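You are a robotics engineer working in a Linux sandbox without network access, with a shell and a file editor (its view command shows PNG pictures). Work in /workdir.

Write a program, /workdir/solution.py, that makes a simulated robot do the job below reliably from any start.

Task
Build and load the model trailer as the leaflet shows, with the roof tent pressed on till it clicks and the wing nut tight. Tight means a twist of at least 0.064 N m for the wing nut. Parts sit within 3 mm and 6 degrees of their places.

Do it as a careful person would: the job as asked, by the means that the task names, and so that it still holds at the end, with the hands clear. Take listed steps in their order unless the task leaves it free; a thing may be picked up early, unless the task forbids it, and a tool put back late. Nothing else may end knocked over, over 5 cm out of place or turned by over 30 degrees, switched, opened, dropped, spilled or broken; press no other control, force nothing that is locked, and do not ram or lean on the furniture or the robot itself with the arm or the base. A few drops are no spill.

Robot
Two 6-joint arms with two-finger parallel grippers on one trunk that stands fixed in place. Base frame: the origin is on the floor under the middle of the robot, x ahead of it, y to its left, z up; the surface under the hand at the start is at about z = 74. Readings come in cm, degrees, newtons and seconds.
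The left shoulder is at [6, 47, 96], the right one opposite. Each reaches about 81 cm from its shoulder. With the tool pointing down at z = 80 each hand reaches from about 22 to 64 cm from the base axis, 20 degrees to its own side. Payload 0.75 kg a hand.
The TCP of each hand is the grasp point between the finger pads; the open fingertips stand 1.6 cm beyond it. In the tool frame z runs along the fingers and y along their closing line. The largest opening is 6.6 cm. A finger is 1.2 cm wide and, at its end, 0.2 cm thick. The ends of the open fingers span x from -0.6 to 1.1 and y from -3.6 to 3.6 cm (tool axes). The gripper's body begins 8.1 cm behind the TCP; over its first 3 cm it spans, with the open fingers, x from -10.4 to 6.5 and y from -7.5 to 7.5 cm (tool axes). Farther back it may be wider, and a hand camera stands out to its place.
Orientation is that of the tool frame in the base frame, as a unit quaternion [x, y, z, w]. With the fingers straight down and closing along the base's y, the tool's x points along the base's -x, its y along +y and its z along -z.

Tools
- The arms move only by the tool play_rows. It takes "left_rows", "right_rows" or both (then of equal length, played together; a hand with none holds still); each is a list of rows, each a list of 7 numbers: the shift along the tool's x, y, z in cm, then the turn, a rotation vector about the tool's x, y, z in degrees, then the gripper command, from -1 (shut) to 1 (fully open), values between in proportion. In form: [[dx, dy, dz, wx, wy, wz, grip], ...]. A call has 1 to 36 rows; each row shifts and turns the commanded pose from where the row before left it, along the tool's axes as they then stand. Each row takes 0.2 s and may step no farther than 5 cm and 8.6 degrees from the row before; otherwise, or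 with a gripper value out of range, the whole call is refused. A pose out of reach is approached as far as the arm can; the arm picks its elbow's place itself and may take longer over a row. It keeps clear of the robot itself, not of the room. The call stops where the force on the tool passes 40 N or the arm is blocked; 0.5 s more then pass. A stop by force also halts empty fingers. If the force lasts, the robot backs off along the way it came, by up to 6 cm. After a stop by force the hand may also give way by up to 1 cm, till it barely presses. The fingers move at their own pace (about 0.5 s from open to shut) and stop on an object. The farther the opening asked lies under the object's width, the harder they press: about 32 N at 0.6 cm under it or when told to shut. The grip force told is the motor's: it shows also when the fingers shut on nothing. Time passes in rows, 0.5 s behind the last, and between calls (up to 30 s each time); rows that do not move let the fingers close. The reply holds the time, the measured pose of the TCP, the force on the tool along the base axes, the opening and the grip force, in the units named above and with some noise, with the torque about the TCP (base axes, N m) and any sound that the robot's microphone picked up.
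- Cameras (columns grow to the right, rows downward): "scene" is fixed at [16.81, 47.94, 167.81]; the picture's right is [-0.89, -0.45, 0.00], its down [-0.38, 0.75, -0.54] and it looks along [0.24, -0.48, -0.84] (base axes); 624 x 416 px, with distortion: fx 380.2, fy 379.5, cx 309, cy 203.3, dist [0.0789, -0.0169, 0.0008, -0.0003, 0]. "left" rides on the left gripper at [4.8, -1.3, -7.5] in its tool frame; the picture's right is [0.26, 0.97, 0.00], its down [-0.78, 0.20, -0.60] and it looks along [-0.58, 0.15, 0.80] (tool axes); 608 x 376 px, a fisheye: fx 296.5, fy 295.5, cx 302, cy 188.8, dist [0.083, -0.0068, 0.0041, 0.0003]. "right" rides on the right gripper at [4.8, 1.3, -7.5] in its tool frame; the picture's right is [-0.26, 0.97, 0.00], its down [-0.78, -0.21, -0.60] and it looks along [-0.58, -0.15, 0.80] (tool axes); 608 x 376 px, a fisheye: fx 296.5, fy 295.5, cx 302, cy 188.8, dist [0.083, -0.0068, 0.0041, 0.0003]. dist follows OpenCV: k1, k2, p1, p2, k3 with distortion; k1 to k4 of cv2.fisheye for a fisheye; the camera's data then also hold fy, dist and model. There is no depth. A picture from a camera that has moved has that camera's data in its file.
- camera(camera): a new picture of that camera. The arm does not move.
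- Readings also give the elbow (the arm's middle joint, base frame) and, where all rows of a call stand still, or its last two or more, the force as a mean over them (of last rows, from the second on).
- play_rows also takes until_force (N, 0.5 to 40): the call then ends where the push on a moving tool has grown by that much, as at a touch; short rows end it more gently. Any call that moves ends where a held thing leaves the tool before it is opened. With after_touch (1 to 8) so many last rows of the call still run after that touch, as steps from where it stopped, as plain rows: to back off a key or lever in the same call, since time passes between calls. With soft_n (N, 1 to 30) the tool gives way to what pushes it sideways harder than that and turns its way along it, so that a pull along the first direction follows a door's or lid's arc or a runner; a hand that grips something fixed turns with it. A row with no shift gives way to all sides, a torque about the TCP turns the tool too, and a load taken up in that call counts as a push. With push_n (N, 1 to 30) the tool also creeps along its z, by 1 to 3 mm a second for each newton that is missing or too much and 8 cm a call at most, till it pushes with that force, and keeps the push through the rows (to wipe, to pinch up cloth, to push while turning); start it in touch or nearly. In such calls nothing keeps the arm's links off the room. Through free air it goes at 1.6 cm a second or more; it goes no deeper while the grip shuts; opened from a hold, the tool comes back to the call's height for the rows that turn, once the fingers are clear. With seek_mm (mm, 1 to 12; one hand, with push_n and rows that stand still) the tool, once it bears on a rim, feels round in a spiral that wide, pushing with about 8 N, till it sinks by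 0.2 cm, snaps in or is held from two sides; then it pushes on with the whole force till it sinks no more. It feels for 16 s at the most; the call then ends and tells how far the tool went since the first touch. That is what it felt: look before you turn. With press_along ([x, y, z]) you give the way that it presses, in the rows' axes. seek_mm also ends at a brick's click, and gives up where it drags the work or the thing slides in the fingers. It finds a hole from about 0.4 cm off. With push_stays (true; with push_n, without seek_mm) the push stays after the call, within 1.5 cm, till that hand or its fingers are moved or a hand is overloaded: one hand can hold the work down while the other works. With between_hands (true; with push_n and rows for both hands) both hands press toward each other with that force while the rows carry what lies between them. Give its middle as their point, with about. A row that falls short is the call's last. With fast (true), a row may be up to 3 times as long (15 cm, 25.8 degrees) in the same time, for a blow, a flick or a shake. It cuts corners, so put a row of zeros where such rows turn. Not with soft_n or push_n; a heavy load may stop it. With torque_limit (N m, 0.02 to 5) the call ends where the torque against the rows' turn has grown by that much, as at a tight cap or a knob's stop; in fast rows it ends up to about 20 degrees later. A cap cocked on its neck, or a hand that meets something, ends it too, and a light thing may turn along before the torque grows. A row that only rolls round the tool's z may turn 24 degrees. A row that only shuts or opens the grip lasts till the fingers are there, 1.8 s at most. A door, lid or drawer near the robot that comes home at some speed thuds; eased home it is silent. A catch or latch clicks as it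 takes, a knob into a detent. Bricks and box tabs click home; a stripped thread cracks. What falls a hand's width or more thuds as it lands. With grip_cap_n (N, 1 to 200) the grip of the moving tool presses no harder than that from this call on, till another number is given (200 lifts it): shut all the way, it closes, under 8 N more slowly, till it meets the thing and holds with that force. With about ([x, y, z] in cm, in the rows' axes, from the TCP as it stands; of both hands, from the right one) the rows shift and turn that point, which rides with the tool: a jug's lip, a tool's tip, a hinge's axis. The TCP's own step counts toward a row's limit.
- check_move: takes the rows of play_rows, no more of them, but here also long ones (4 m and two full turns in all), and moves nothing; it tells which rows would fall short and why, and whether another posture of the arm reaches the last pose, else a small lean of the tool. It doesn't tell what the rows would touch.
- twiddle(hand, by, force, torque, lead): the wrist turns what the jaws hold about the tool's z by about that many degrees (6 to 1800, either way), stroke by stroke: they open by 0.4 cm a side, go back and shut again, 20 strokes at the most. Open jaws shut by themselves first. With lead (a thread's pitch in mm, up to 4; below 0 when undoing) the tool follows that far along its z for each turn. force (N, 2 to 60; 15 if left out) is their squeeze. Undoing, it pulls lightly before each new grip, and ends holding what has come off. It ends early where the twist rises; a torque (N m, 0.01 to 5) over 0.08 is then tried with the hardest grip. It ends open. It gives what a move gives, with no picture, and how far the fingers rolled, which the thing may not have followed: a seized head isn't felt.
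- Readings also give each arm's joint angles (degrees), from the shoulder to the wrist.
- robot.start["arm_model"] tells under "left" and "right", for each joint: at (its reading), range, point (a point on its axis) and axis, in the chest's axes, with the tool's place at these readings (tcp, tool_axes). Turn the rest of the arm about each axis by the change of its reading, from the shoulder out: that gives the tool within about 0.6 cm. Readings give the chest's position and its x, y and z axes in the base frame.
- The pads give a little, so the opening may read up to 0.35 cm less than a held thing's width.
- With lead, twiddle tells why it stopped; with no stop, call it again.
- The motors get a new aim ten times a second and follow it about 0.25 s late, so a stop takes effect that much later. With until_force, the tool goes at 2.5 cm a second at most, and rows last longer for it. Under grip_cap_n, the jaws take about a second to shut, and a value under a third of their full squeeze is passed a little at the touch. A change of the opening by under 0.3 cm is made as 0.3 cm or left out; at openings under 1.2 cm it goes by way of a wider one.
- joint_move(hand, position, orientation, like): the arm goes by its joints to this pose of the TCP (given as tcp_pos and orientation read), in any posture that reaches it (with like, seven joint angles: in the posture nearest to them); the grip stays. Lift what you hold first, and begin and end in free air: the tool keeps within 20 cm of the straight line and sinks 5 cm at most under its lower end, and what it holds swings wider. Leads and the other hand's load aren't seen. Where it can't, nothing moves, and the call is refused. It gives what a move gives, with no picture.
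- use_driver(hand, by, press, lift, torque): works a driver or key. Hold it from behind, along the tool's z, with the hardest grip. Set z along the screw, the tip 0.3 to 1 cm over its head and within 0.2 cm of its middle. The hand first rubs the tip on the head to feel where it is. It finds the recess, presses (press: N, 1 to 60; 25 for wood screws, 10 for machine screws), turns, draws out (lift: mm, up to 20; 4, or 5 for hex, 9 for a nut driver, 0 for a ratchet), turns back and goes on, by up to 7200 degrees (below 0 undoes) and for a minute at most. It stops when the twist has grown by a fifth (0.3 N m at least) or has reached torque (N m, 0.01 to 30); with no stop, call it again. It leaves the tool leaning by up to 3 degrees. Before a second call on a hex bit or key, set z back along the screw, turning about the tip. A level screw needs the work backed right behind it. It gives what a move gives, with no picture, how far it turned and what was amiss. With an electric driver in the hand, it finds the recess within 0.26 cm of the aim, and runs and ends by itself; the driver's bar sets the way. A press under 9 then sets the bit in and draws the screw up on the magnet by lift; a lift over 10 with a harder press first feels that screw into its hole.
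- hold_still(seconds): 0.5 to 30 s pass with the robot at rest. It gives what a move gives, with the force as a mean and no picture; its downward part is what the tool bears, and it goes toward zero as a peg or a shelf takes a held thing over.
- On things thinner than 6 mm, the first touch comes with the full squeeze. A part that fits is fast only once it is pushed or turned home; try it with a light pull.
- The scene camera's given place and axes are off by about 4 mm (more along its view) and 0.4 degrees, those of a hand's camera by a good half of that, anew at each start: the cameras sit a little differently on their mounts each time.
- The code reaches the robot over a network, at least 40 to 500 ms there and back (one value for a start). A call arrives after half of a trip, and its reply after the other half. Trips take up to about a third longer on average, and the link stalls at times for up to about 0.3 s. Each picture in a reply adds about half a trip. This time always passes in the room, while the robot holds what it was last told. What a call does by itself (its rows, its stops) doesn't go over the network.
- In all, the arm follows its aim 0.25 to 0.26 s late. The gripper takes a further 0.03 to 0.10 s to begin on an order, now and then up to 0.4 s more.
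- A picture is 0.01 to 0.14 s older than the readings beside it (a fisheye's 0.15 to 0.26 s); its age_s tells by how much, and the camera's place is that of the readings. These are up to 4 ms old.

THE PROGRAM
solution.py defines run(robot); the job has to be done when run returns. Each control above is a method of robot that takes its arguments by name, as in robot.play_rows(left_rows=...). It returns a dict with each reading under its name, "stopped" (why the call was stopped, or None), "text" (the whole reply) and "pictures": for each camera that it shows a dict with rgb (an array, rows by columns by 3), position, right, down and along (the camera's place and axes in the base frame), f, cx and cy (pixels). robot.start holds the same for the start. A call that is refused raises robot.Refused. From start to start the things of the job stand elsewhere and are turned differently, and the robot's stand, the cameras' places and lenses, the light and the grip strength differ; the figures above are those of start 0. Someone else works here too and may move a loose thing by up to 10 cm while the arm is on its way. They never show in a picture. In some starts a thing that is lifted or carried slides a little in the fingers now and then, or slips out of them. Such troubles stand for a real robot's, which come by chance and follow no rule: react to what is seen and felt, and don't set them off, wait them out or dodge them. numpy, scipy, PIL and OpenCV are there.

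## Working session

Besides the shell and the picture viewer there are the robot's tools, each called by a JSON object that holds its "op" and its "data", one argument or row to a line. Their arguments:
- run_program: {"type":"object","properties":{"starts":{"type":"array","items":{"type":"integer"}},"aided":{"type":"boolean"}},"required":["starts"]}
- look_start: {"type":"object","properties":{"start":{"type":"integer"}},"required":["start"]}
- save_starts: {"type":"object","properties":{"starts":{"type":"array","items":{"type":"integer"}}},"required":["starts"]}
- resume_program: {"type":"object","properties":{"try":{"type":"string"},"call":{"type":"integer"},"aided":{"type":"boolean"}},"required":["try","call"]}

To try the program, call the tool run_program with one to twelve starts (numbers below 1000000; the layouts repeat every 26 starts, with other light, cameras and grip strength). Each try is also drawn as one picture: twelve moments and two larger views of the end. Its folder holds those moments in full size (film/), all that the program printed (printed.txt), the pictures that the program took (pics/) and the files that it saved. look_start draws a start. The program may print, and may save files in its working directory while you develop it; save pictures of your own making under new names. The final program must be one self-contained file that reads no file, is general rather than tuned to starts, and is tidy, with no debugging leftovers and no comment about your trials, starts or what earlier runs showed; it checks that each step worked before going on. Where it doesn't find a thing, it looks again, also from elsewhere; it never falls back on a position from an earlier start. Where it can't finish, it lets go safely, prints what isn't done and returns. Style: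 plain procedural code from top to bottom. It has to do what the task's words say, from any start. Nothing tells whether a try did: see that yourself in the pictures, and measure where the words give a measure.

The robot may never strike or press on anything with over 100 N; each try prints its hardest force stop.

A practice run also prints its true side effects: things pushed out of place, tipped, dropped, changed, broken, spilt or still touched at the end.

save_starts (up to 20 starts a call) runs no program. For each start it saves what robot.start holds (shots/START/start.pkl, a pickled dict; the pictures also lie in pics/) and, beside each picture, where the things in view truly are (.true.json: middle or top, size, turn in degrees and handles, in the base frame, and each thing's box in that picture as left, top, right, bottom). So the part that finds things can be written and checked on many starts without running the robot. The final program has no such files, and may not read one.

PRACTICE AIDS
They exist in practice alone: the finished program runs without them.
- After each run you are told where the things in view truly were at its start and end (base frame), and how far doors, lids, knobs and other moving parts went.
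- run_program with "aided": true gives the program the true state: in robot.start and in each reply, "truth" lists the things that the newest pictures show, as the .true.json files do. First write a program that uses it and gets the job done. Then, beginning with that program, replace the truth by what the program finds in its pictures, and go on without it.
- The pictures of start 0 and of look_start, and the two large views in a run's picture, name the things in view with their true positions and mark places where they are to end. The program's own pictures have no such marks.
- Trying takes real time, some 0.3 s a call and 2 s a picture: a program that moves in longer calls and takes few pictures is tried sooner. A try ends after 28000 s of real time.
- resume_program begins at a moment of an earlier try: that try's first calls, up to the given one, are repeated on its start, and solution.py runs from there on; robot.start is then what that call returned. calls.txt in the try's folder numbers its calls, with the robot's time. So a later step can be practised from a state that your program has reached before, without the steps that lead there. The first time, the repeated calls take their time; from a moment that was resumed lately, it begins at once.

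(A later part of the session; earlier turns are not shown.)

```bash
cd /workdir; cat src/10_geometry.py src/20_shapes.py src/25_models.py
```

```text
from itertools import chain

import cv2
import numpy as np
from scipy.optimize import least_squares
from scipy.spatial import ConvexHull
from scipy.spatial.transform import Rotation

# ---------------------------------------------------------------------------------------------
# Frames and cameras. Lengths are in cm, angles in degrees, frames are 4 x 4 matrices.
# ---------------------------------------------------------------------------------------------


def frame(position=(0, 0, 0), rotation=None):
    m = np.eye(4)
    m[:3, 3] = position
    if rotation is not None:
        m[:3, :3] = rotation
    return m


def turn(axis, angle):
    """The frame turned about the x (0), y (1) or z (2) axis."""
    c, s = np.cos(np.radians(angle)), np.sin(np.radians(angle))
    i, j = (axis + 1) % 3, (axis + 2) % 3
    m = np.eye(4)
    m[i, i], m[i, j], m[j, i], m[j, j] = c, -s, s, c
    return m


def flat(x, y, z, yaw=0.0):
    return frame((x, y, z)) @ turn(2, yaw)


def raised(m, height):
    return frame((0, 0, height)) @ m


def inverse(m):
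    return frame(-m[:3, :3].T @ m[:3, 3], m[:3, :3].T)


def carry(m, points):
    return np.asarray(points, float) @ m[:3, :3].T + m[:3, 3]


def from_twist(d):
    return frame(d[:3], Rotation.from_rotvec(np.radians(d[3:])).as_matrix())


def to_twist(m):
    return np.r_[m[:3, 3], np.degrees(Rotation.from_matrix(m[:3, :3]).as_rotvec())]


def gap(a, b):
    """Distance and angle between two frames."""
    d = to_twist(inverse(a) @ b)
    return np.linalg.norm(d[:3]), np.linalg.norm(d[3:])


def blend(a, b, share):
    return a @ from_twist(share * to_twist(inverse(a) @ b))


def yaw_of(m):
    return np.degrees(np.arctan2(m[1, 0] - m[0, 1], m[0, 0] + m[1, 1]))


def tilt_of(m):
    return np.degrees(np.arccos(np.clip(m[2, 2], -1, 1)))


def unit(v):
    v = np.asarray(v, float)
    return v / (np.linalg.norm(v, axis=-1, keepdims=True) + 1e-12)


def skew(v):
    return np.cross(np.eye(3), v)


def adjoint(m):
    """Turns a small twist given in the frame m into the same motion in m's parent frame."""
    r = m[:3, :3]
    return np.block([[r, np.radians(skew(m[:3, 3]) @ r)], [np.zeros((3, 3)), r]])


def spread(*sigmas):
    return np.diag(np.square(np.array(sigmas, float)))


def to_pixels(lens, p):
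    """Pixels of points given in the camera's frame."""
    k = lens["dist"]
    if lens["model"] == "fisheye":
        r = np.hypot(p[..., 0], p[..., 1]) + 1e-9
        t = np.arctan2(r, p[..., 2])
        s = t * (1 + t**2 * (k[0] + t**2 * (k[1] + t**2 * (k[2] + t**2 * k[3])))) / r
        x, y = p[..., 0] * s, p[..., 1] * s
    else:
        depth = np.maximum(p[..., 2], 1e-3)
        a, b = np.clip(p[..., 0] / depth, -1.3, 1.3), np.clip(p[..., 1] / depth, -1.3, 1.3)
        r2 = a * a + b * b
        s = 1 + r2 * (k[0] + r2 * (k[1] + r2 * k[4]))
        x = a * s + 2 * k[2] * a * b + k[3] * (r2 + 2 * a * a)
        y = b * s + 2 * k[3] * a * b + k[2] * (r2 + 2 * b * b)
    return np.stack([lens["f"] * x + lens["cx"], lens["fy"] * y + lens["cy"]], -1)


def to_rays(lens, pixels):
    """Unit directions, in the camera's frame, of pixels."""
    pixels = np.asarray(pixels, float)
    x, y = (pixels[..., 0] - lens["cx"]) / lens["f"], (pixels[..., 1] - lens["cy"]) / lens["fy"]
    fisheye = lens["model"] == "fisheye"
    k = lens["dist"][:4] if fisheye else (*lens["dist"][:2], lens["dist"][4], 0)
    d = np.hypot(x, y) + 1e-9
    t = d
    for _ in range(12):
        t = d / (1 + t**2 * (k[0] + t**2 * (k[1] + t**2 * (k[2] + t**2 * k[3]))))
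    t = t if fisheye else np.arctan(t)
    return np.stack([x / d * np.sin(t), y / d * np.sin(t), np.cos(t)], -1)


# ---------------------------------------------------------------------------------------------
# Shapes: each is a set of convex solids and painted outlines, with points along its edges.
# ---------------------------------------------------------------------------------------------


def block(x0, x1, y0, y1, z0, z1, r=0.0):
    """Corners of a box whose edges are rounded by r."""
    low, high = np.minimum([x0, y0, z0], [x1, y1, z1]) + r, np.maximum([x0, y0, z0], [x1, y1, z1]) - r
    signs = np.array([(i, j, k) for i in (-1, 1) for j in (-1, 1) for k in (-1, 1)])
    bulge = unit([(1, 0, 0), (0, 1, 0), (0, 0, 1), (1, 1, 0), (1, 0, 1), (0, 1, 1)]) if r else np.zeros((1, 3))
    return np.concatenate([np.where(s > 0, high, low) + r * s * bulge for s in signs])


def slab(half_x, half_y, z0, z1, r=0.0):
    return block(-half_x, half_x, -half_y, half_y, z0, z1, r)


def ring(x, y, z, radius, n=16):
    a = np.arange(n) * 2 * np.pi / n
    return np.c_[x + radius * np.cos(a), y + radius * np.sin(a), np.full(n, z)]


def lathe(x, y, profile, n=16):
    """A solid of revolution from (radius, height) pairs."""
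    return np.concatenate([ring(x, y, z, radius, n) for radius, z in profile])


def peg(x, y, z, length, radius=0.25):
    return lathe(x, y, [(radius, z), (radius, z + 0.65 * length), (0.3 * radius, z + length)], 10)


def strut(a, b, width, z0, z1):
    side = unit([a[1] - b[1], b[0] - a[0]]) * width / 2
    return np.array([(*(np.array(p) + s * side), z) for p in (a, b) for s in (-1, 1) for z in (z0, z1)])


def circle_mark(x, y, z, radius, n=12):
    points = ring(x, y, z, radius / np.cos(np.pi / n) ** 0.67, n)
    return np.vstack([points, points[:1]]), (0, 0, 1)


def strap_marks(x, width, half_y, z0, z1):
    """Both borders of a strap that runs up one side of a body, over its top and down again."""
    marks = []
    for at in (x - width / 2, x + width / 2):
        marks.append((np.array([(at, -half_y, z1), (at, half_y, z1)]), (0, 0, 1)))
        marks += [(np.array([(at, s * half_y, z0), (at, s * half_y, z1)]), (0, s, 0)) for s in (-1, 1)]
    return marks


def make_shape(solids, marks=(), screens=(), spacing=0.3):
    """Screens are solids that hide what lies behind them but whose own edges aren't followed."""
    planes, edges, base = [], [], 0
    for index, points in enumerate([*solids, *screens]):
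        hull = ConvexHull(points)
        planes.append(np.unique(hull.equations.round(5), axis=0))
        if index >= len(solids):
            continue
        for i, (corners, others) in enumerate(zip(hull.simplices, hull.neighbors)):
            for k, j in enumerate(others):
                n1, n2 = hull.equations[i, :3], hull.equations[j, :3]
                if j > i and n1 @ n2 < 0.9998:
                    edges.append((*(base + np.delete(corners, k)), *n1, *n2, n1 @ n2 < 0.62))
        base += len(points)
    for points, normal in marks:
        edges += [(base + i, base + i + 1, *normal, *normal, True) for i in range(len(points) - 1)]
        base += len(points)
    corners = np.concatenate([*solids, *(points for points, _ in marks)])
    edges = np.array(edges, float)
    ends = edges[:, :2].astype(int)
    lengths = np.linalg.norm(corners[ends[:, 1]] - corners[ends[:, 0]], axis=1)
    counts = np.maximum(1, np.round(lengths / spacing)).astype(int)
    which = np.repeat(np.arange(len(edges)), counts)
    share = np.concatenate([(np.arange(n) + 0.5) / n for n in counts])[:, None]
    a, b = corners[ends[which, 0]], corners[ends[which, 1]]
    bodies = [*solids, *screens]
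    middles = np.array([(points.min(0) + points.max(0)) / 2 for points in bodies])
    radii = np.array([np.linalg.norm(points - middle, axis=1).max() for points, middle in zip(bodies, middles)])
    return {"points": a + share * (b - a), "steps": (b - a) / counts[which, None], "sharp": edges[which, 8] > 0,
            "normals": edges[which, 2:8].reshape(-1, 2, 3), "planes": planes, "solids": bodies,
            "middles": middles, "radii": radii}


def joined(members):
    """One shape out of several, each given with its pose."""
    whole = {"planes": [planes @ inverse(pose) for shape, pose in members for planes in shape["planes"]],
             "solids": [carry(pose, solid) for shape, pose in members for solid in shape["solids"]]}
    for key in ("points", "middles"):
        whole[key] = np.concatenate([carry(pose, shape[key]) for shape, pose in members])
    for key in ("steps", "normals"):
        whole[key] = np.concatenate([shape[key] @ pose[:3, :3].T for shape, pose in members])
    for key in ("sharp", "radii"):
        whole[key] = np.concatenate([shape[key] for shape, _ in members])
    return whole
# ---------------------------------------------------------------------------------------------
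# The kit and the gripper. A part's origin is the middle of the face that it stands on.
# Each model gives its solids, its painted outlines and its screens.
# ---------------------------------------------------------------------------------------------
SIDES = (-1, 1)
TABLE_HEIGHT, BOARD_THICK, BOARD_HALF, DECK_HEIGHT = 74.0, 0.85, (16.5, 41.0), 6.24


def pocket(x, y, z, half_x, half_y, high):
    """Four low ribs, chamfered on the inside, round the place of a part."""
    play, outer = 0.11, 0.4
    section = ((play, 0), (outer, 0), (outer, high), (0.23, high), (play, high - 0.2))
    ribs = [[(t * 0.7 * half_x, s * (half_y + d), h) for d, h in section for t in SIDES] for s in SIDES]
    ribs += [[(s * (half_x + d), t * 0.7 * half_y, h) for d, h in section for t in SIDES] for s in SIDES]
    return [np.array(rib) + (x, y, z) for rib in ribs]


def trailer_model():
    """The origin is the middle of the deck's top; y points to the hitch."""
    high, tray, bracket, tray_x, hitch_x, bracket_y = 0.5, -0.6, -1.8, 4.4, 0.68, 0.68
    solids = [slab(6.2, 10.0, -1.2, 0), block(-tray_x, tray_x, 10, 16.6, -1.2, tray),
              block(-hitch_x, hitch_x, 20.1, 22.25, -1.6, -0.3, 0.14)]
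    solids += pocket(0, 5.6, 0, 2.8, 2.1, high) + pocket(0, 0, 0, 2.7, 2.0, high)
    solids += pocket(0, -5.6, 0, 2.9, 1.7, high)
    cup_y, cup_z = 15.0, 0.05
    marks = [circle_mark(0, cup_y, cup_z, 1.17), circle_mark(0, cup_y, cup_z, 1.45)]
    screens = [lathe(0, 18.6, [(0.35, -6.2), (0.35, 0.9)], 6), lathe(0, 21.7, [(0.4, -0.5), (0.4, 0.7)], 6)]
    screens += [slab(0.75, 0.75, -6.2, -5.9) + (x, y, 0) for x, y in ((0, 18.6), (-4.4, -8.5), (4.4, -8.5))]
    for s in SIDES:
        solids += pocket(s * 2.7, 12.7, tray, 0.8, 1.7, 0.48)
        solids.append(strut((s * 3.4, 16.6), (s * 0.65, 20.2), 0.7, -1.4, -1.0))
        for y in (3.3, -5.3):
            solids += [block(s * 6, s * 9.4, y - bracket_y, y + bracket_y, -2.3, bracket), peg(s * 8.0, y, bracket, 1.06, 0.22)]
        marks += [circle_mark(s * x, t * y, 0, 0.33) for t in SIDES for x, y in ((5.6, 9.4), (3.0, 9.4), (5.6, 5.5))]
        screens.append(lathe(0, 0, [(2.85, -1.1), (2.85, 1.1)], 12)[:, ::-1] + (s * 7.9, -1, -3.4))
    return solids, marks, screens


def board_model():
    """The board with its holders, and the leaflet behind it. The origin is the middle of the board's top."""
    solids, wide = [slab(*BOARD_HALF, -BOARD_THICK, 0)], 0.8
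    for x, y, half in ((-12.5, -10.05, 6.37), (-12.5, 10.97, 6.37), (-13.0, -27.55, 3.88), (-8.0, -27.55, 3.88),
                       (-3.0, -25.53, 6.49), (1.8, -25.53, 6.49)):
        solids.append(block(x - wide, x + wide, y - half, y + half, 0, 1.25))
    solids += [block(6.0, 15.0, y - 0.5, y + 0.5, 0, 1.0) for y in (-34.55, -23.53)]
    leaflet = [block(21.5 + 0.3 * z, 42, -31, 17, z, z + 4) for z in range(-1, 30, 4)]
    return solids, [], leaflet


def tank_model():
    half_y, top, cap = 2.1, 3.45, 0.68
    solids = [slab(2.8, half_y, 0, top, 0.44), lathe(0, 0, [(cap, top), (cap, 3.87)])]
    return solids, [mark for s in SIDES for mark in strap_marks(s * 1.6, 0.35, half_y + 0.03, 0.3, top + 0.02)], []


def cooler_model():
    grip, latch = 0.85, 0.3
    solids = [slab(2.7, 2.0, 0, 2.85, 0.25), slab(2.75, 2.05, 2.78, 3.42, 0.16)]
    solids += [block(s * 2.6, s * 2.76, -grip, grip, 2.0, 2.3) for s in SIDES]
    solids += [block(-latch, latch, s * 1.9, s * 2.1, 2.4, 3.1) for s in SIDES]
    return solids, [], []


def chest_model():
    solids = [slab(2.9, 1.7, 0, 2.78, 0.22), slab(1.2, 0.2, 2.75, 3.05)]
    solids += [block(t * 1.31, t * 1.89, s * 1.6, s * 1.76, 1.5, 2.4) for s in SIDES for t in SIDES]
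    return solids, [], []


def can_model():
    return [slab(1.68, 0.79, 0, 3.9, 0.22), slab(1.07, 0.18, 4.15, 4.47)], [], []


def bottle_model():
    radius, collar, top = 1.08, 0.7, 4.38
    body = lathe(0, 0, [(0.92, 0), (radius, 0.15), (radius, 2.95), (0.97, 3.3), (0.6, 3.65)], 24)
    return [body, lathe(0, 0, [(collar, 3.65), (collar, top)])], [circle_mark(0, 0, top, 0.48)], []


def mudguard_model():
    half_y, thick, foot, crown, top = 1.3, 0.23, 3.8, 2.5, 2.17
    solids, marks = [slab(crown, half_y, top - thick, top)], []
    for s in SIDES:
        solids.append(block(s * foot, s * 5.12, -half_y, half_y, 0, thick))
        slope = ((foot, thick), (foot, 0), (foot - thick, 0), (crown, top), (crown - thick, top - thick))
        solids.append(np.array([(s * x, t * half_y, z) for x, z in slope for t in SIDES]))
        marks.append(circle_mark(s * 4.3, 0, thick, 0.27))
    return solids, marks, []


def panel_model(half_x, peg_x):
    half_y, top = 0.28, 2.72
    solids = [slab(half_x, half_y, 0, top)] + [peg(s * peg_x, 0, 0, -1.1, 0.27) for s in SIDES]
    return solids, [mark for s in SIDES for mark in strap_marks(s * peg_x, 0.56, half_y + 0.01, 0, top + 0.02)], []


def side_model():
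    return panel_model(8.77, 5.5)


def end_model():
    return panel_model(4.97, 3.0)


def hoop_model():
    leg, half, under, top = 5.6, 0.43, 6.5, 7.33
    solids = [slab(leg + half, half, under, top)]
    for s in SIDES:
        solids += [block(s * (leg - half), s * (leg + half), -half, half, 0, under),
                   peg(s * leg, 0, 0, -1.1, 0.27), peg(s * 3.4, 0, top, 1.0, 0.25)]
    return solids, [], []


def rack_model():
    """The stud stands at -y, the tent's pocket at +y."""
    top, plate, inner, end, bar, stud = 0.3, 3.1, 4.85, 10.1, 8.7, 0.23
    solids = [slab(plate, bar, 0, top), lathe(0, -5.22, [(stud, top), (stud, 3.45)], 10)]
    solids += pocket(0, 3.7, top, 2.58, 4.42, 0.5)
    marks = []
    for s in SIDES:
        solids += [block(-inner, inner, s * bar, s * end, 0, top), block(s * inner, s * 5.3, -end, end, 0, 1.35)]
        solids += [block(s * plate, s * inner, t * 4.25, t * 4.8, 0, top) for t in SIDES]
        marks += [circle_mark(s * 3.4, t * 9.4, top, 0.31) for t in SIDES]
    return solids, marks, []


def tent_model():
    half_y, top, base = 2.59, 2.38, 0.55
    solids = [slab(4.35, 2.55, 0, base), slab(4.35, half_y, base, top, 0.48)]
    return solids, [mark for s in SIDES for mark in strap_marks(s * 2.4, 0.22, half_y + 0.02, 0.6, top + 0.02)], []


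def wheel_model():
    radius, side, top, shoulder = 2.83, 2.55, 2.22, 0.32
    tyre = lathe(0, 0, [(side, 0), (radius, shoulder), (radius, top - shoulder), (side, top)], 32)
    marks = [circle_mark(0, 0, top, 1.46, 24), circle_mark(0, 0, top, 0.28)]
    return [tyre], marks + [(points * (1, 1, 0), (0, 0, -1)) for points, _ in marks], []


def nut_model():
    radius, top, tip, half, ear = 0.63, 1.0, 1.51, 0.17, 1.66
    wing = ((0.6, 0.15), (tip, 0.7), (tip, ear), (1.02, ear), (0.6, top))
    solids = [lathe(0, 0, [(radius, 0), (radius, top)])]
    solids += [np.array([(s * x, t * half, z) for x, z in wing for t in SIDES]) for s in SIDES]
    return solids, [circle_mark(0, 0, top, 0.25)], []


def finger_model(side):
    """The lines of a finger that the hand's camera sees; in the tool's frame, the gripper shut."""
    def pad(x, z):
        return x, side * (0.17 - 0.099 * z), z

    face = np.array([pad(1.86, -3.3), pad(0.92, 1.66), pad(-0.09, 1.67), pad(-2.28, -4.39)])
    slot = np.array([pad(1.12, -4.43), pad(0.27, -0.12), pad(-1.57, -5.2)])
    screws = [np.array([pad(x, z) for x, z, _ in circle_mark(at, -6.17, 0, 0.1, 8)[0]]) for at in (1.26, 0.06)]
    back = np.array([(0.9, side * 0.26, 1.58), (1.51, side * 1.54, -1.44)])
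    return [], [(line, (0, -side, 0)) for line in (face, slot, *screws)] + [(back, (1, 0, 0))], []


def finger_solids(side):
    def pad(x, z, depth=0.0):
        return x, side * (0.17 - 0.1 * z + depth), z

    wedge = [pad(0.92, 1.66), pad(-0.09, 1.66), pad(2.1, -4.4), pad(-2.55, -5.1),
             pad(0.9, 1.6, 0.2), pad(-0.09, 1.6, 0.2), pad(1.95, -3.4, 1.9), pad(-2.2, -4.6, 2.0)]
    bulge = [(x, side * y, z) for x, z, _ in ring(1.75, -4.9, 0, 1.1, 10) for y in (0.6, 2.75)]
    return [np.array(wedge), np.array(bulge), block(-2.3, 2.0, side * 0.7, side * 2.8, -7.2, -4.6)]
```

```bash
cd /workdir; cat src/30_vision.py src/40_arms.py
```

```text
# ---------------------------------------------------------------------------------------------
# Fitting a shape to the edges in a picture.
# ---------------------------------------------------------------------------------------------


def make_view(picture, camera):
    """A picture with its gradients; camera is where it was taken from."""
    tone = np.sqrt((picture["rgb"].astype(np.float32) + 4) / 259)
    tone = cv2.GaussianBlur(tone, (0, 0), 0.6)
    gx, gy = cv2.Scharr(tone, -1, 1, 0) / 32, cv2.Scharr(tone, -1, 0, 1) / 32
    noise = float(np.percentile(np.sqrt((gx * gx + gy * gy).sum(2)), 30))
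    return {"lens": picture, "camera": camera, "gx": gx, "gy": gy, "floor": max(0.005, 2.2 * noise), "hand": []}


def in_picture(view, pixels, border=3):
    rows, columns = view["gx"].shape[:2]
    return ((pixels > border) & (pixels < np.array([columns, rows]) - 1 - border)).all(-1)


def hidden(points, eye, blockers):
    """Which points can't be seen from eye. Blockers are (shape, pose, margin)."""
    out, ranges = np.zeros(len(points), bool), np.linalg.norm(points - eye, axis=1)[:, None]
    rays = (points - eye) / ranges
    for shape, pose, margin in blockers:
        middles = carry(pose, shape["middles"]) - eye
        along, radii = rays @ middles.T, shape["radii"] + abs(margin)
        grazed = ((middles**2).sum(1) - along**2 < radii**2) & (along < ranges + radii) & (along > -radii)
        start = (eye - pose[:3, 3]) @ pose[:3, :3]
        for k in np.flatnonzero(grazed.any(0)):
            near, planes = np.flatnonzero(grazed[:, k] & ~out), shape["planes"][k]
            rate = planes[:, :3] @ ((points[near] - eye) @ pose[:3, :3]).T
            rate[np.abs(rate) < 1e-9] = 1e-9
            t = (margin - planes[:, 3] - planes[:, :3] @ start)[:, None] / rate
            out[near] = np.where(rate < 0, t, 0).max(0, initial=0) < np.where(rate > 0, t, 1).min(0, initial=1)
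    return out


def visible_edges(view, shape, pose, others=(), border=3):
    """Indices of the shape's edge points that show in the view."""
    eye = carry(inverse(pose), view["camera"][:3, 3])
    facing = np.einsum("nij,nj->ni", shape["normals"], unit(eye - shape["points"]))
    shown = np.where(shape["sharp"], facing.max(1) > 0.05, facing[:, 0] * facing[:, 1] < 0)
    local = carry(inverse(view["camera"]) @ pose, shape["points"])
    index = np.flatnonzero(shown & (local[:, 2] > 0.5) & in_picture(view, to_pixels(view["lens"], local), border))
    blockers = [(shape, pose, -0.02), *view["hand"], *others]
    return index[~hidden(carry(pose, shape["points"][index]), view["camera"][:3, 3], blockers)]


def project_edges(view, shape, pose, index):
    """Pixels, edge normals and weights of edge points, and how the pixels move with the pose."""
    seen = inverse(view["camera"]) @ pose
    points = shape["points"][index]
    local = carry(seen, points)
    pixels = to_pixels(view["lens"], local)
    slide = np.stack([to_pixels(view["lens"], local + 1e-3 * seen[:3, k]) - pixels for k in range(3)], -1) / 1e-3
    along = np.einsum("nij,nj->ni", slide, shape["steps"][index])
    weights = np.minimum(1, np.linalg.norm(along, axis=1) / 4)
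    motion = np.concatenate([slide, np.radians(np.cross(points[:, None], slide))], 2)
    return pixels, unit(along[:, ::-1] * [-1, 1]), weights, motion


def edge_peaks(view, pixels, normals, reach):
    """Offsets along each normal at which the picture has a like-running edge, and their clearness."""
    offsets = np.arange(-reach, reach + 0.1, 0.5)
    tangents = normals[:, ::-1] * [1, -1]
    gx = gy = 0
    for side in (-1.2, 0, 1.2):
        at = (pixels + side * tangents)[:, None] + offsets[:, None] * normals[:, None]
        at = at.astype(np.float32)
        gx = gx + cv2.remap(view["gx"], at, None, cv2.INTER_CUBIC) / 3
        gy = gy + cv2.remap(view["gy"], at, None, cv2.INTER_CUBIC) / 3
    nx, ny = normals[:, 0, None, None], normals[:, 1, None, None]
    across, along = np.linalg.norm(gx * nx + gy * ny, axis=2), np.linalg.norm(gx * ny - gy * nx, axis=2)
    before, here, after = across[:, :-2], across[:, 1:-1], across[:, 2:]
    clear = np.clip((here - 0.6 * view["floor"]) / (2 * view["floor"]), 0, 1)
    clear *= (here >= before) & (here > after) & (along[:, 1:-1] < 0.5 * here)
    shift = 0.25 * (before - after) / np.minimum(before - 2 * here + after, -1e-9)
    return offsets[1:-1] + np.clip(shift, -0.25, 0.25), clear


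def pull_to_peaks(places, clear, at, width):
    """For each edge point, the nearby peak that it is drawn to and how surely it belongs there."""
    pull = clear * np.exp(-0.5 * ((places - at[:, None]) / width) ** 2)
    total = pull.sum(1)
    return (pull * places).sum(1) / (total + 1e-9), total / (total + 0.15)


def best_guess(score, count, rounds):
    """Searches the unit normal space for the highest score(samples, round)."""
    random = np.random.default_rng(0)
    samples = random.normal(size=(count, 6)) * np.linspace(0, 1.3, count)[:, None] ** 0.5
    for step in range(rounds):
        order = np.argsort(-score(samples, step))
        elite = samples[order[:count // 25]]
        fresh = elite[np.arange(count - len(elite)) % len(elite)]
        fresh = fresh + random.multivariate_normal(np.zeros(6), 0.2 * np.cov(elite.T) + 1e-5 * np.eye(6), len(fresh))
        samples = np.vstack([elite, fresh])
    return samples[0]


def edge_maps(view):
    """For each of eight edge directions, every pixel's distance from such an edge in eighths of a pixel."""
    if "maps" not in view:
        pick = (view["gx"] ** 2 + view["gy"] ** 2).argmax(2)[..., None]
        gx, gy = (np.take_along_axis(view[key], pick, 2)[..., 0] for key in ("gx", "gy"))
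        scale = 100 / view["floor"]
        edges = cv2.Canny((gx * scale).astype(np.int16), (gy * scale).astype(np.int16), 70, 130, L2gradient=True) > 0
        angle = np.arctan2(gy, gx)
        masks = [~(edges & (np.abs(np.cos(angle - k * np.pi / 8)) > 0.95)) for k in range(8)]
        view["maps"] = np.array([cv2.convertScaleAbs(cv2.distanceTransform(mask.astype(np.uint8), cv2.DIST_L2, 3), alpha=8)
                                 for mask in masks])
    return view["maps"]


def nearness(view, pixels, normals, motion, moves, width):
    """For each move of a shape, how near each of its edge points then comes to a like-running edge."""
    maps, moves, motion = edge_maps(view), moves.astype(np.float32), motion.astype(np.float32)
    x, y = ((moves @ motion[:, k].T + (pixels[:, k] + 0.5).astype(np.float32)).astype(np.int32) for k in (0, 1))
    channel = np.round(np.arctan2(normals[:, 1], normals[:, 0]) * 8 / np.pi).astype(np.int32) % 8
    distance = maps.take((y + channel * maps.shape[1]) * maps.shape[2] + x, mode="clip") / np.float32(8 * width)
    return 1 / (1 + distance * distance)


def search_pose(view, shape, pose, doubt, others=()):
    """The pose within doubt (a covariance in the shape's frame) that best meets the picture's edges."""
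    index = visible_edges(view, shape, pose, others)
    if len(index) < 10:
        return pose
    index = index[np.random.default_rng(0).permutation(len(index))[:260]]
    pixels, normals, weights, motion = project_edges(view, shape, pose, index)
    root = np.linalg.cholesky(doubt + 1e-10 * np.eye(6))
    motion = motion @ root
    widths = np.geomspace(np.clip(np.sqrt((motion**2).sum(2).mean()) / 3, 1.5, 5), 1.0, 7)

    def score(samples, step):
        near = nearness(view, pixels, normals, motion, samples, widths[step])
        return near @ weights / weights.sum() - 0.004 * (samples**2).sum(1)

    return pose @ from_twist(root @ best_guess(score, 1250, len(widths)))


def refine_pose(view, shape, pose, guess, doubt, others=()):
    """Settles the pose on the nearest edges. Gives it with the share and number of edge points that
    found an edge, and the information (inverse covariance) that the picture holds about it."""
    prior = np.linalg.inv(doubt + 1e-10 * np.eye(6))
    fit = {"pose": pose, "match": 0.0, "count": 0.0, "info": np.zeros((6, 6)), "slope": np.zeros(6)}
    for widths in ((2.0, 1.6, 1.3, 1.0), (1.0, 0.8, 0.7, 0.7, 0.7)):
        index = visible_edges(view, shape, pose, others)
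        if len(index) < 6:
            break
        pixels, normals, weights, motion = project_edges(view, shape, pose, index)
        rows = np.einsum("ni,nij->nj", normals, motion)
        places, clear = edge_peaks(view, pixels, normals, 6)
        strayed, move = to_twist(inverse(guess) @ pose), np.zeros(6)
        for width in widths:
            target, sure = pull_to_peaks(places, clear, rows @ move, width)
            weighted = rows.T * (weights * sure / (1.6 * width) ** 2)
            move = np.linalg.solve(weighted @ rows + prior, weighted @ target - prior @ strayed)
        pose = pose @ from_twist(move)
        hit = ((np.abs(places - (rows @ move)[:, None]) < 1.0) * np.minimum(1, 3 * clear)).max(1)
        fit = {"pose": pose, "match": hit @ weights / weights.sum(), "count": hit @ weights,
               "info": weighted @ rows, "slope": weighted @ (target - rows @ move)}
    return fit


def fit_pose(view, shape, guess, doubt, others=()):
    """The best of a fit from the guess itself and one from a search around it."""
    fits = [refine_pose(view, shape, pose, guess, doubt, others)
            for pose in (guess, search_pose(view, shape, guess, doubt, others))]
    prior = np.linalg.inv(doubt + 1e-10 * np.eye(6))
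    for fit in fits:
        strayed = to_twist(inverse(guess) @ fit["pose"])
        fit["strayed"] = float(np.sqrt(strayed @ prior @ strayed))
        fit["doubt"] = np.linalg.inv(fit["info"] + prior)
    return max(fits, key=lambda fit: fit["match"] - 0.003 * fit["strayed"] ** 2)


# ---------------------------------------------------------------------------------------------
# The arms. Joint angles are true ones unless they are called "read": true = read + offsets.
# ---------------------------------------------------------------------------------------------
HANDS = ("left", "right")
SHOULDERS = {"left": np.array([6, 47, 96]), "right": np.array([6, -47, 96])}
UPPER_ARM, FOREARM, HAND_LENGTH, ELBOW_BEND = 30.585, 30.0, 19.97, 11.23
JOINT_LIMITS = np.array([(-110, -60, ELBOW_BEND + 14, -110, 12, -168), (110, 67, 160, 110, 120, 168)])
FRICTION_LAG = np.array([0.09, 0.7, 0.27, 0.1, 0.17, 0.1])
LEAST_STEP = np.array([0.04, 0.12, 0.1, 0.1, 0.1, 0.15])
WIDE_OPEN = 6.6


def arm_pose(hand, q):
    """The tool's frame at these joint angles."""
    elbow = frame(SHOULDERS[hand]) @ turn(2, q[0]) @ turn(1, q[1] + ELBOW_BEND) @ frame((0, 0, UPPER_ARM))
    wrist = elbow @ turn(1, q[2] - ELBOW_BEND) @ frame((0, 0, FOREARM))
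    return wrist @ turn(2, q[3]) @ turn(1, q[4]) @ turn(2, q[5]) @ frame((0, 0, HAND_LENGTH))


def arm_joints(hand, poses):
    """Joint angles for one tool frame or many. Out of reach, the elbow comes out straight."""
    wrist = poses[..., :3, 3] - HAND_LENGTH * poses[..., :3, 2] - SHOULDERS[hand]
    waist = np.arctan2(wrist[..., 1], wrist[..., 0])
    bend = np.arccos(np.clip(((wrist**2).sum(-1) - UPPER_ARM**2 - FOREARM**2) / (2 * UPPER_ARM * FOREARM), -1, 1))
    upper = np.arctan2(np.hypot(wrist[..., 0], wrist[..., 1]), wrist[..., 2])
    upper -= np.arctan2(FOREARM * np.sin(bend), UPPER_ARM + FOREARM * np.cos(bend))
    c, s, down, out = np.cos(waist), np.sin(waist), np.cos(upper + bend), np.sin(upper + bend)
    forearm = np.stack([c * down, s * down, -out, -s, c, 0 * c, c * out, s * out, down], -1)
    m = forearm.reshape(*np.shape(c), 3, 3) @ poses[..., :3, :3]
    joints = [waist, upper, bend, np.arctan2(m[..., 1, 2], m[..., 0, 2]),
              np.arccos(np.clip(m[..., 2, 2], -1, 1)), np.arctan2(m[..., 2, 1], -m[..., 2, 0])]
    return np.degrees(np.stack(joints, -1)) + (0, -ELBOW_BEND, ELBOW_BEND, 0, 0, 0)


def strain(hand, poses):
    """How hard tool frames are for an arm: 0 well inside its ranges, infinite beyond them."""
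    joints = arm_joints(hand, poses)
    room = np.minimum(joints - JOINT_LIMITS[0], JOINT_LIMITS[1] - joints) / (10, 10, 30, 40, 20, 20)
    return np.where(room.min(-1) > 0.1, (np.clip(1 - room, 0, 1) ** 2).sum(-1), np.inf)


def read_joints(reply, hand):
    """The joint readings, sharpened by the finer reading of the TCP."""
    mirror = -1 if hand == "left" else 1
    joints = np.delete(reply[hand + "_joint angles"], 2) * (mirror, 1, 1, mirror, 1, mirror)
    here = arm_pose(hand, joints)[:3, 3]
    rates = np.array([arm_pose(hand, joints + step)[:3, 3] - here for step in 0.01 * np.eye(6)]) / 0.01
    return joints + rates @ np.linalg.solve(rates.T @ rates + 0.02 * np.eye(3), reply[hand + "_tcp_pos"] - here)


def new_arm(reply, hand):
    """sense is the way that each joint last ran; bias is where it rests from its target, friction aside."""
    read = read_joints(reply, hand)
    return {"read": read, "aim": arm_pose(hand, read), "offsets": np.zeros(6), "sense": np.ones(6),
            "bias": np.array([0, 0.4, 0, 0, 0, 0]), "opening": WIDE_OPEN, "width": reply[hand + "_gripper_width"],
            "load": None, "parked": False}


def tool_pose(job, hand):
    arm = job["arms"][hand]
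    return arm_pose(hand, arm["read"] + arm["offsets"])


def note_reply(job, reply):
    job["reply"] = reply
    job["snaps"] += "snap" in reply["text"] or "click" in reply["text"]
    for hand, arm in job["arms"].items():
        arm["read"], arm["width"] = read_joints(reply, hand), reply[hand + "_gripper_width"]
        if reply["stopped"]:
            arm["aim"] = arm_pose(hand, arm["read"])
    return not reply["stopped"]


def play(job, hand, aims, **options):
    """Plays rows through these commanded frames. False if a call was stopped."""
    arm, rows, last = job["arms"][hand], [], job["arms"][hand]["aim"]
    grip = float(np.clip(2 * arm["opening"] / WIDE_OPEN - 1, -1, 1))
    for aim in aims:
        distance, angle = gap(last, aim)
        for left in range(int(max(distance / 4.9, angle / 8.5)) + 1, 0, -1):
            step = to_twist(inverse(last) @ aim) / left
            last = last @ from_twist(step)
            rows.append(([*map(float, step), grip], last))
    for first in range(0, len(rows), 36):
        batch = rows[first:first + 36]
        arm["aim"] = batch[-1][1]
        reply = job["robot"].play_rows(**{hand + "_rows": [row for row, _ in batch]}, **options)
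        if not note_reply(job, reply):
            return False
        if "out of reach" in reply["text"]:
            arm["aim"] = arm_pose(hand, arm["read"])
            return False
    return True


def follow(job, hand, path, free=True, **options):
    """Moves through a list of joint angles. Each target leads its joint by as much as friction holds
    that joint back; a move through free air also measures the joints' bias anew."""
    arm = job["arms"][hand]
    at, target, moved, targets = arm["read"], arm_joints(hand, arm["aim"]), np.zeros(6, bool), []
    for joints in path:
        step = joints - arm["offsets"] - at
        going = (np.abs(step) > LEAST_STEP) | (moved & (step * arm["sense"] > 0))
        turned = going & (step * arm["sense"] < 0)
        arm["sense"] = np.where(turned, -arm["sense"], arm["sense"])
        lead = arm["sense"] * FRICTION_LAG - arm["bias"]
        if turned.any() and not targets:
            targets.append(np.where(turned, at + lead, target))
        at, moved = np.where(going, at + step, at), moved | going
        target = np.where(going, at + lead, target)
        targets.append(target)
    done = play(job, hand, [arm_pose(hand, joints) for joints in targets + targets[-1:]], **options)
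    if done and free:
        arm["bias"] = arm["bias"] + moved * 0.65 * np.clip(arm["read"] - at, -1.5, 1.5)
    return done


def line_path(hand, start, goal, step=2.0):
    """Joint angles along the straight way between two tool frames."""
    distance, angle = gap(start, goal)
    count = int(max(distance / step, angle / (2 * step))) + 1
    return list(arm_joints(hand, np.array([blend(start, goal, (k + 1) / count) for k in range(count)])))


def swing_path(hand, start, goal):
    """Joint angles that change evenly between two sets of them, gently at both ends."""
    marks = [arm_pose(hand, start + (goal - start) * share) for share in np.linspace(0, 1, 7)]
    distance, angle = 6 * np.max([gap(a, b) for a, b in zip(marks, marks[1:])], axis=0)
    count = int(max(distance / 4.2, angle / 8)) + 1
    shares = np.r_[0.35, 1:count, count - 0.35, count] / count if count > 1 else (0.5, 1)
    return [start + (goal - start) * share for share in shares]


def glide(job, hand, pose, step=2.0, **options):
    return follow(job, hand, line_path(hand, tool_pose(job, hand), pose, step), **options)


def settle(job, hand, pose, tolerance=0.08, tries=3):
    """Brings the tool to rest at a pose in free air."""
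    for _ in range(tries):
        distance, angle = gap(tool_pose(job, hand), pose)
        if distance < tolerance and angle < 7 * tolerance:
            break
        if not glide(job, hand, pose, 1.0):
            return False
    return True


def set_opening(job, hand, opening, **options):
    job["arms"][hand]["opening"] = opening
    return play(job, hand, [job["arms"][hand]["aim"]] * 2, **options)
```

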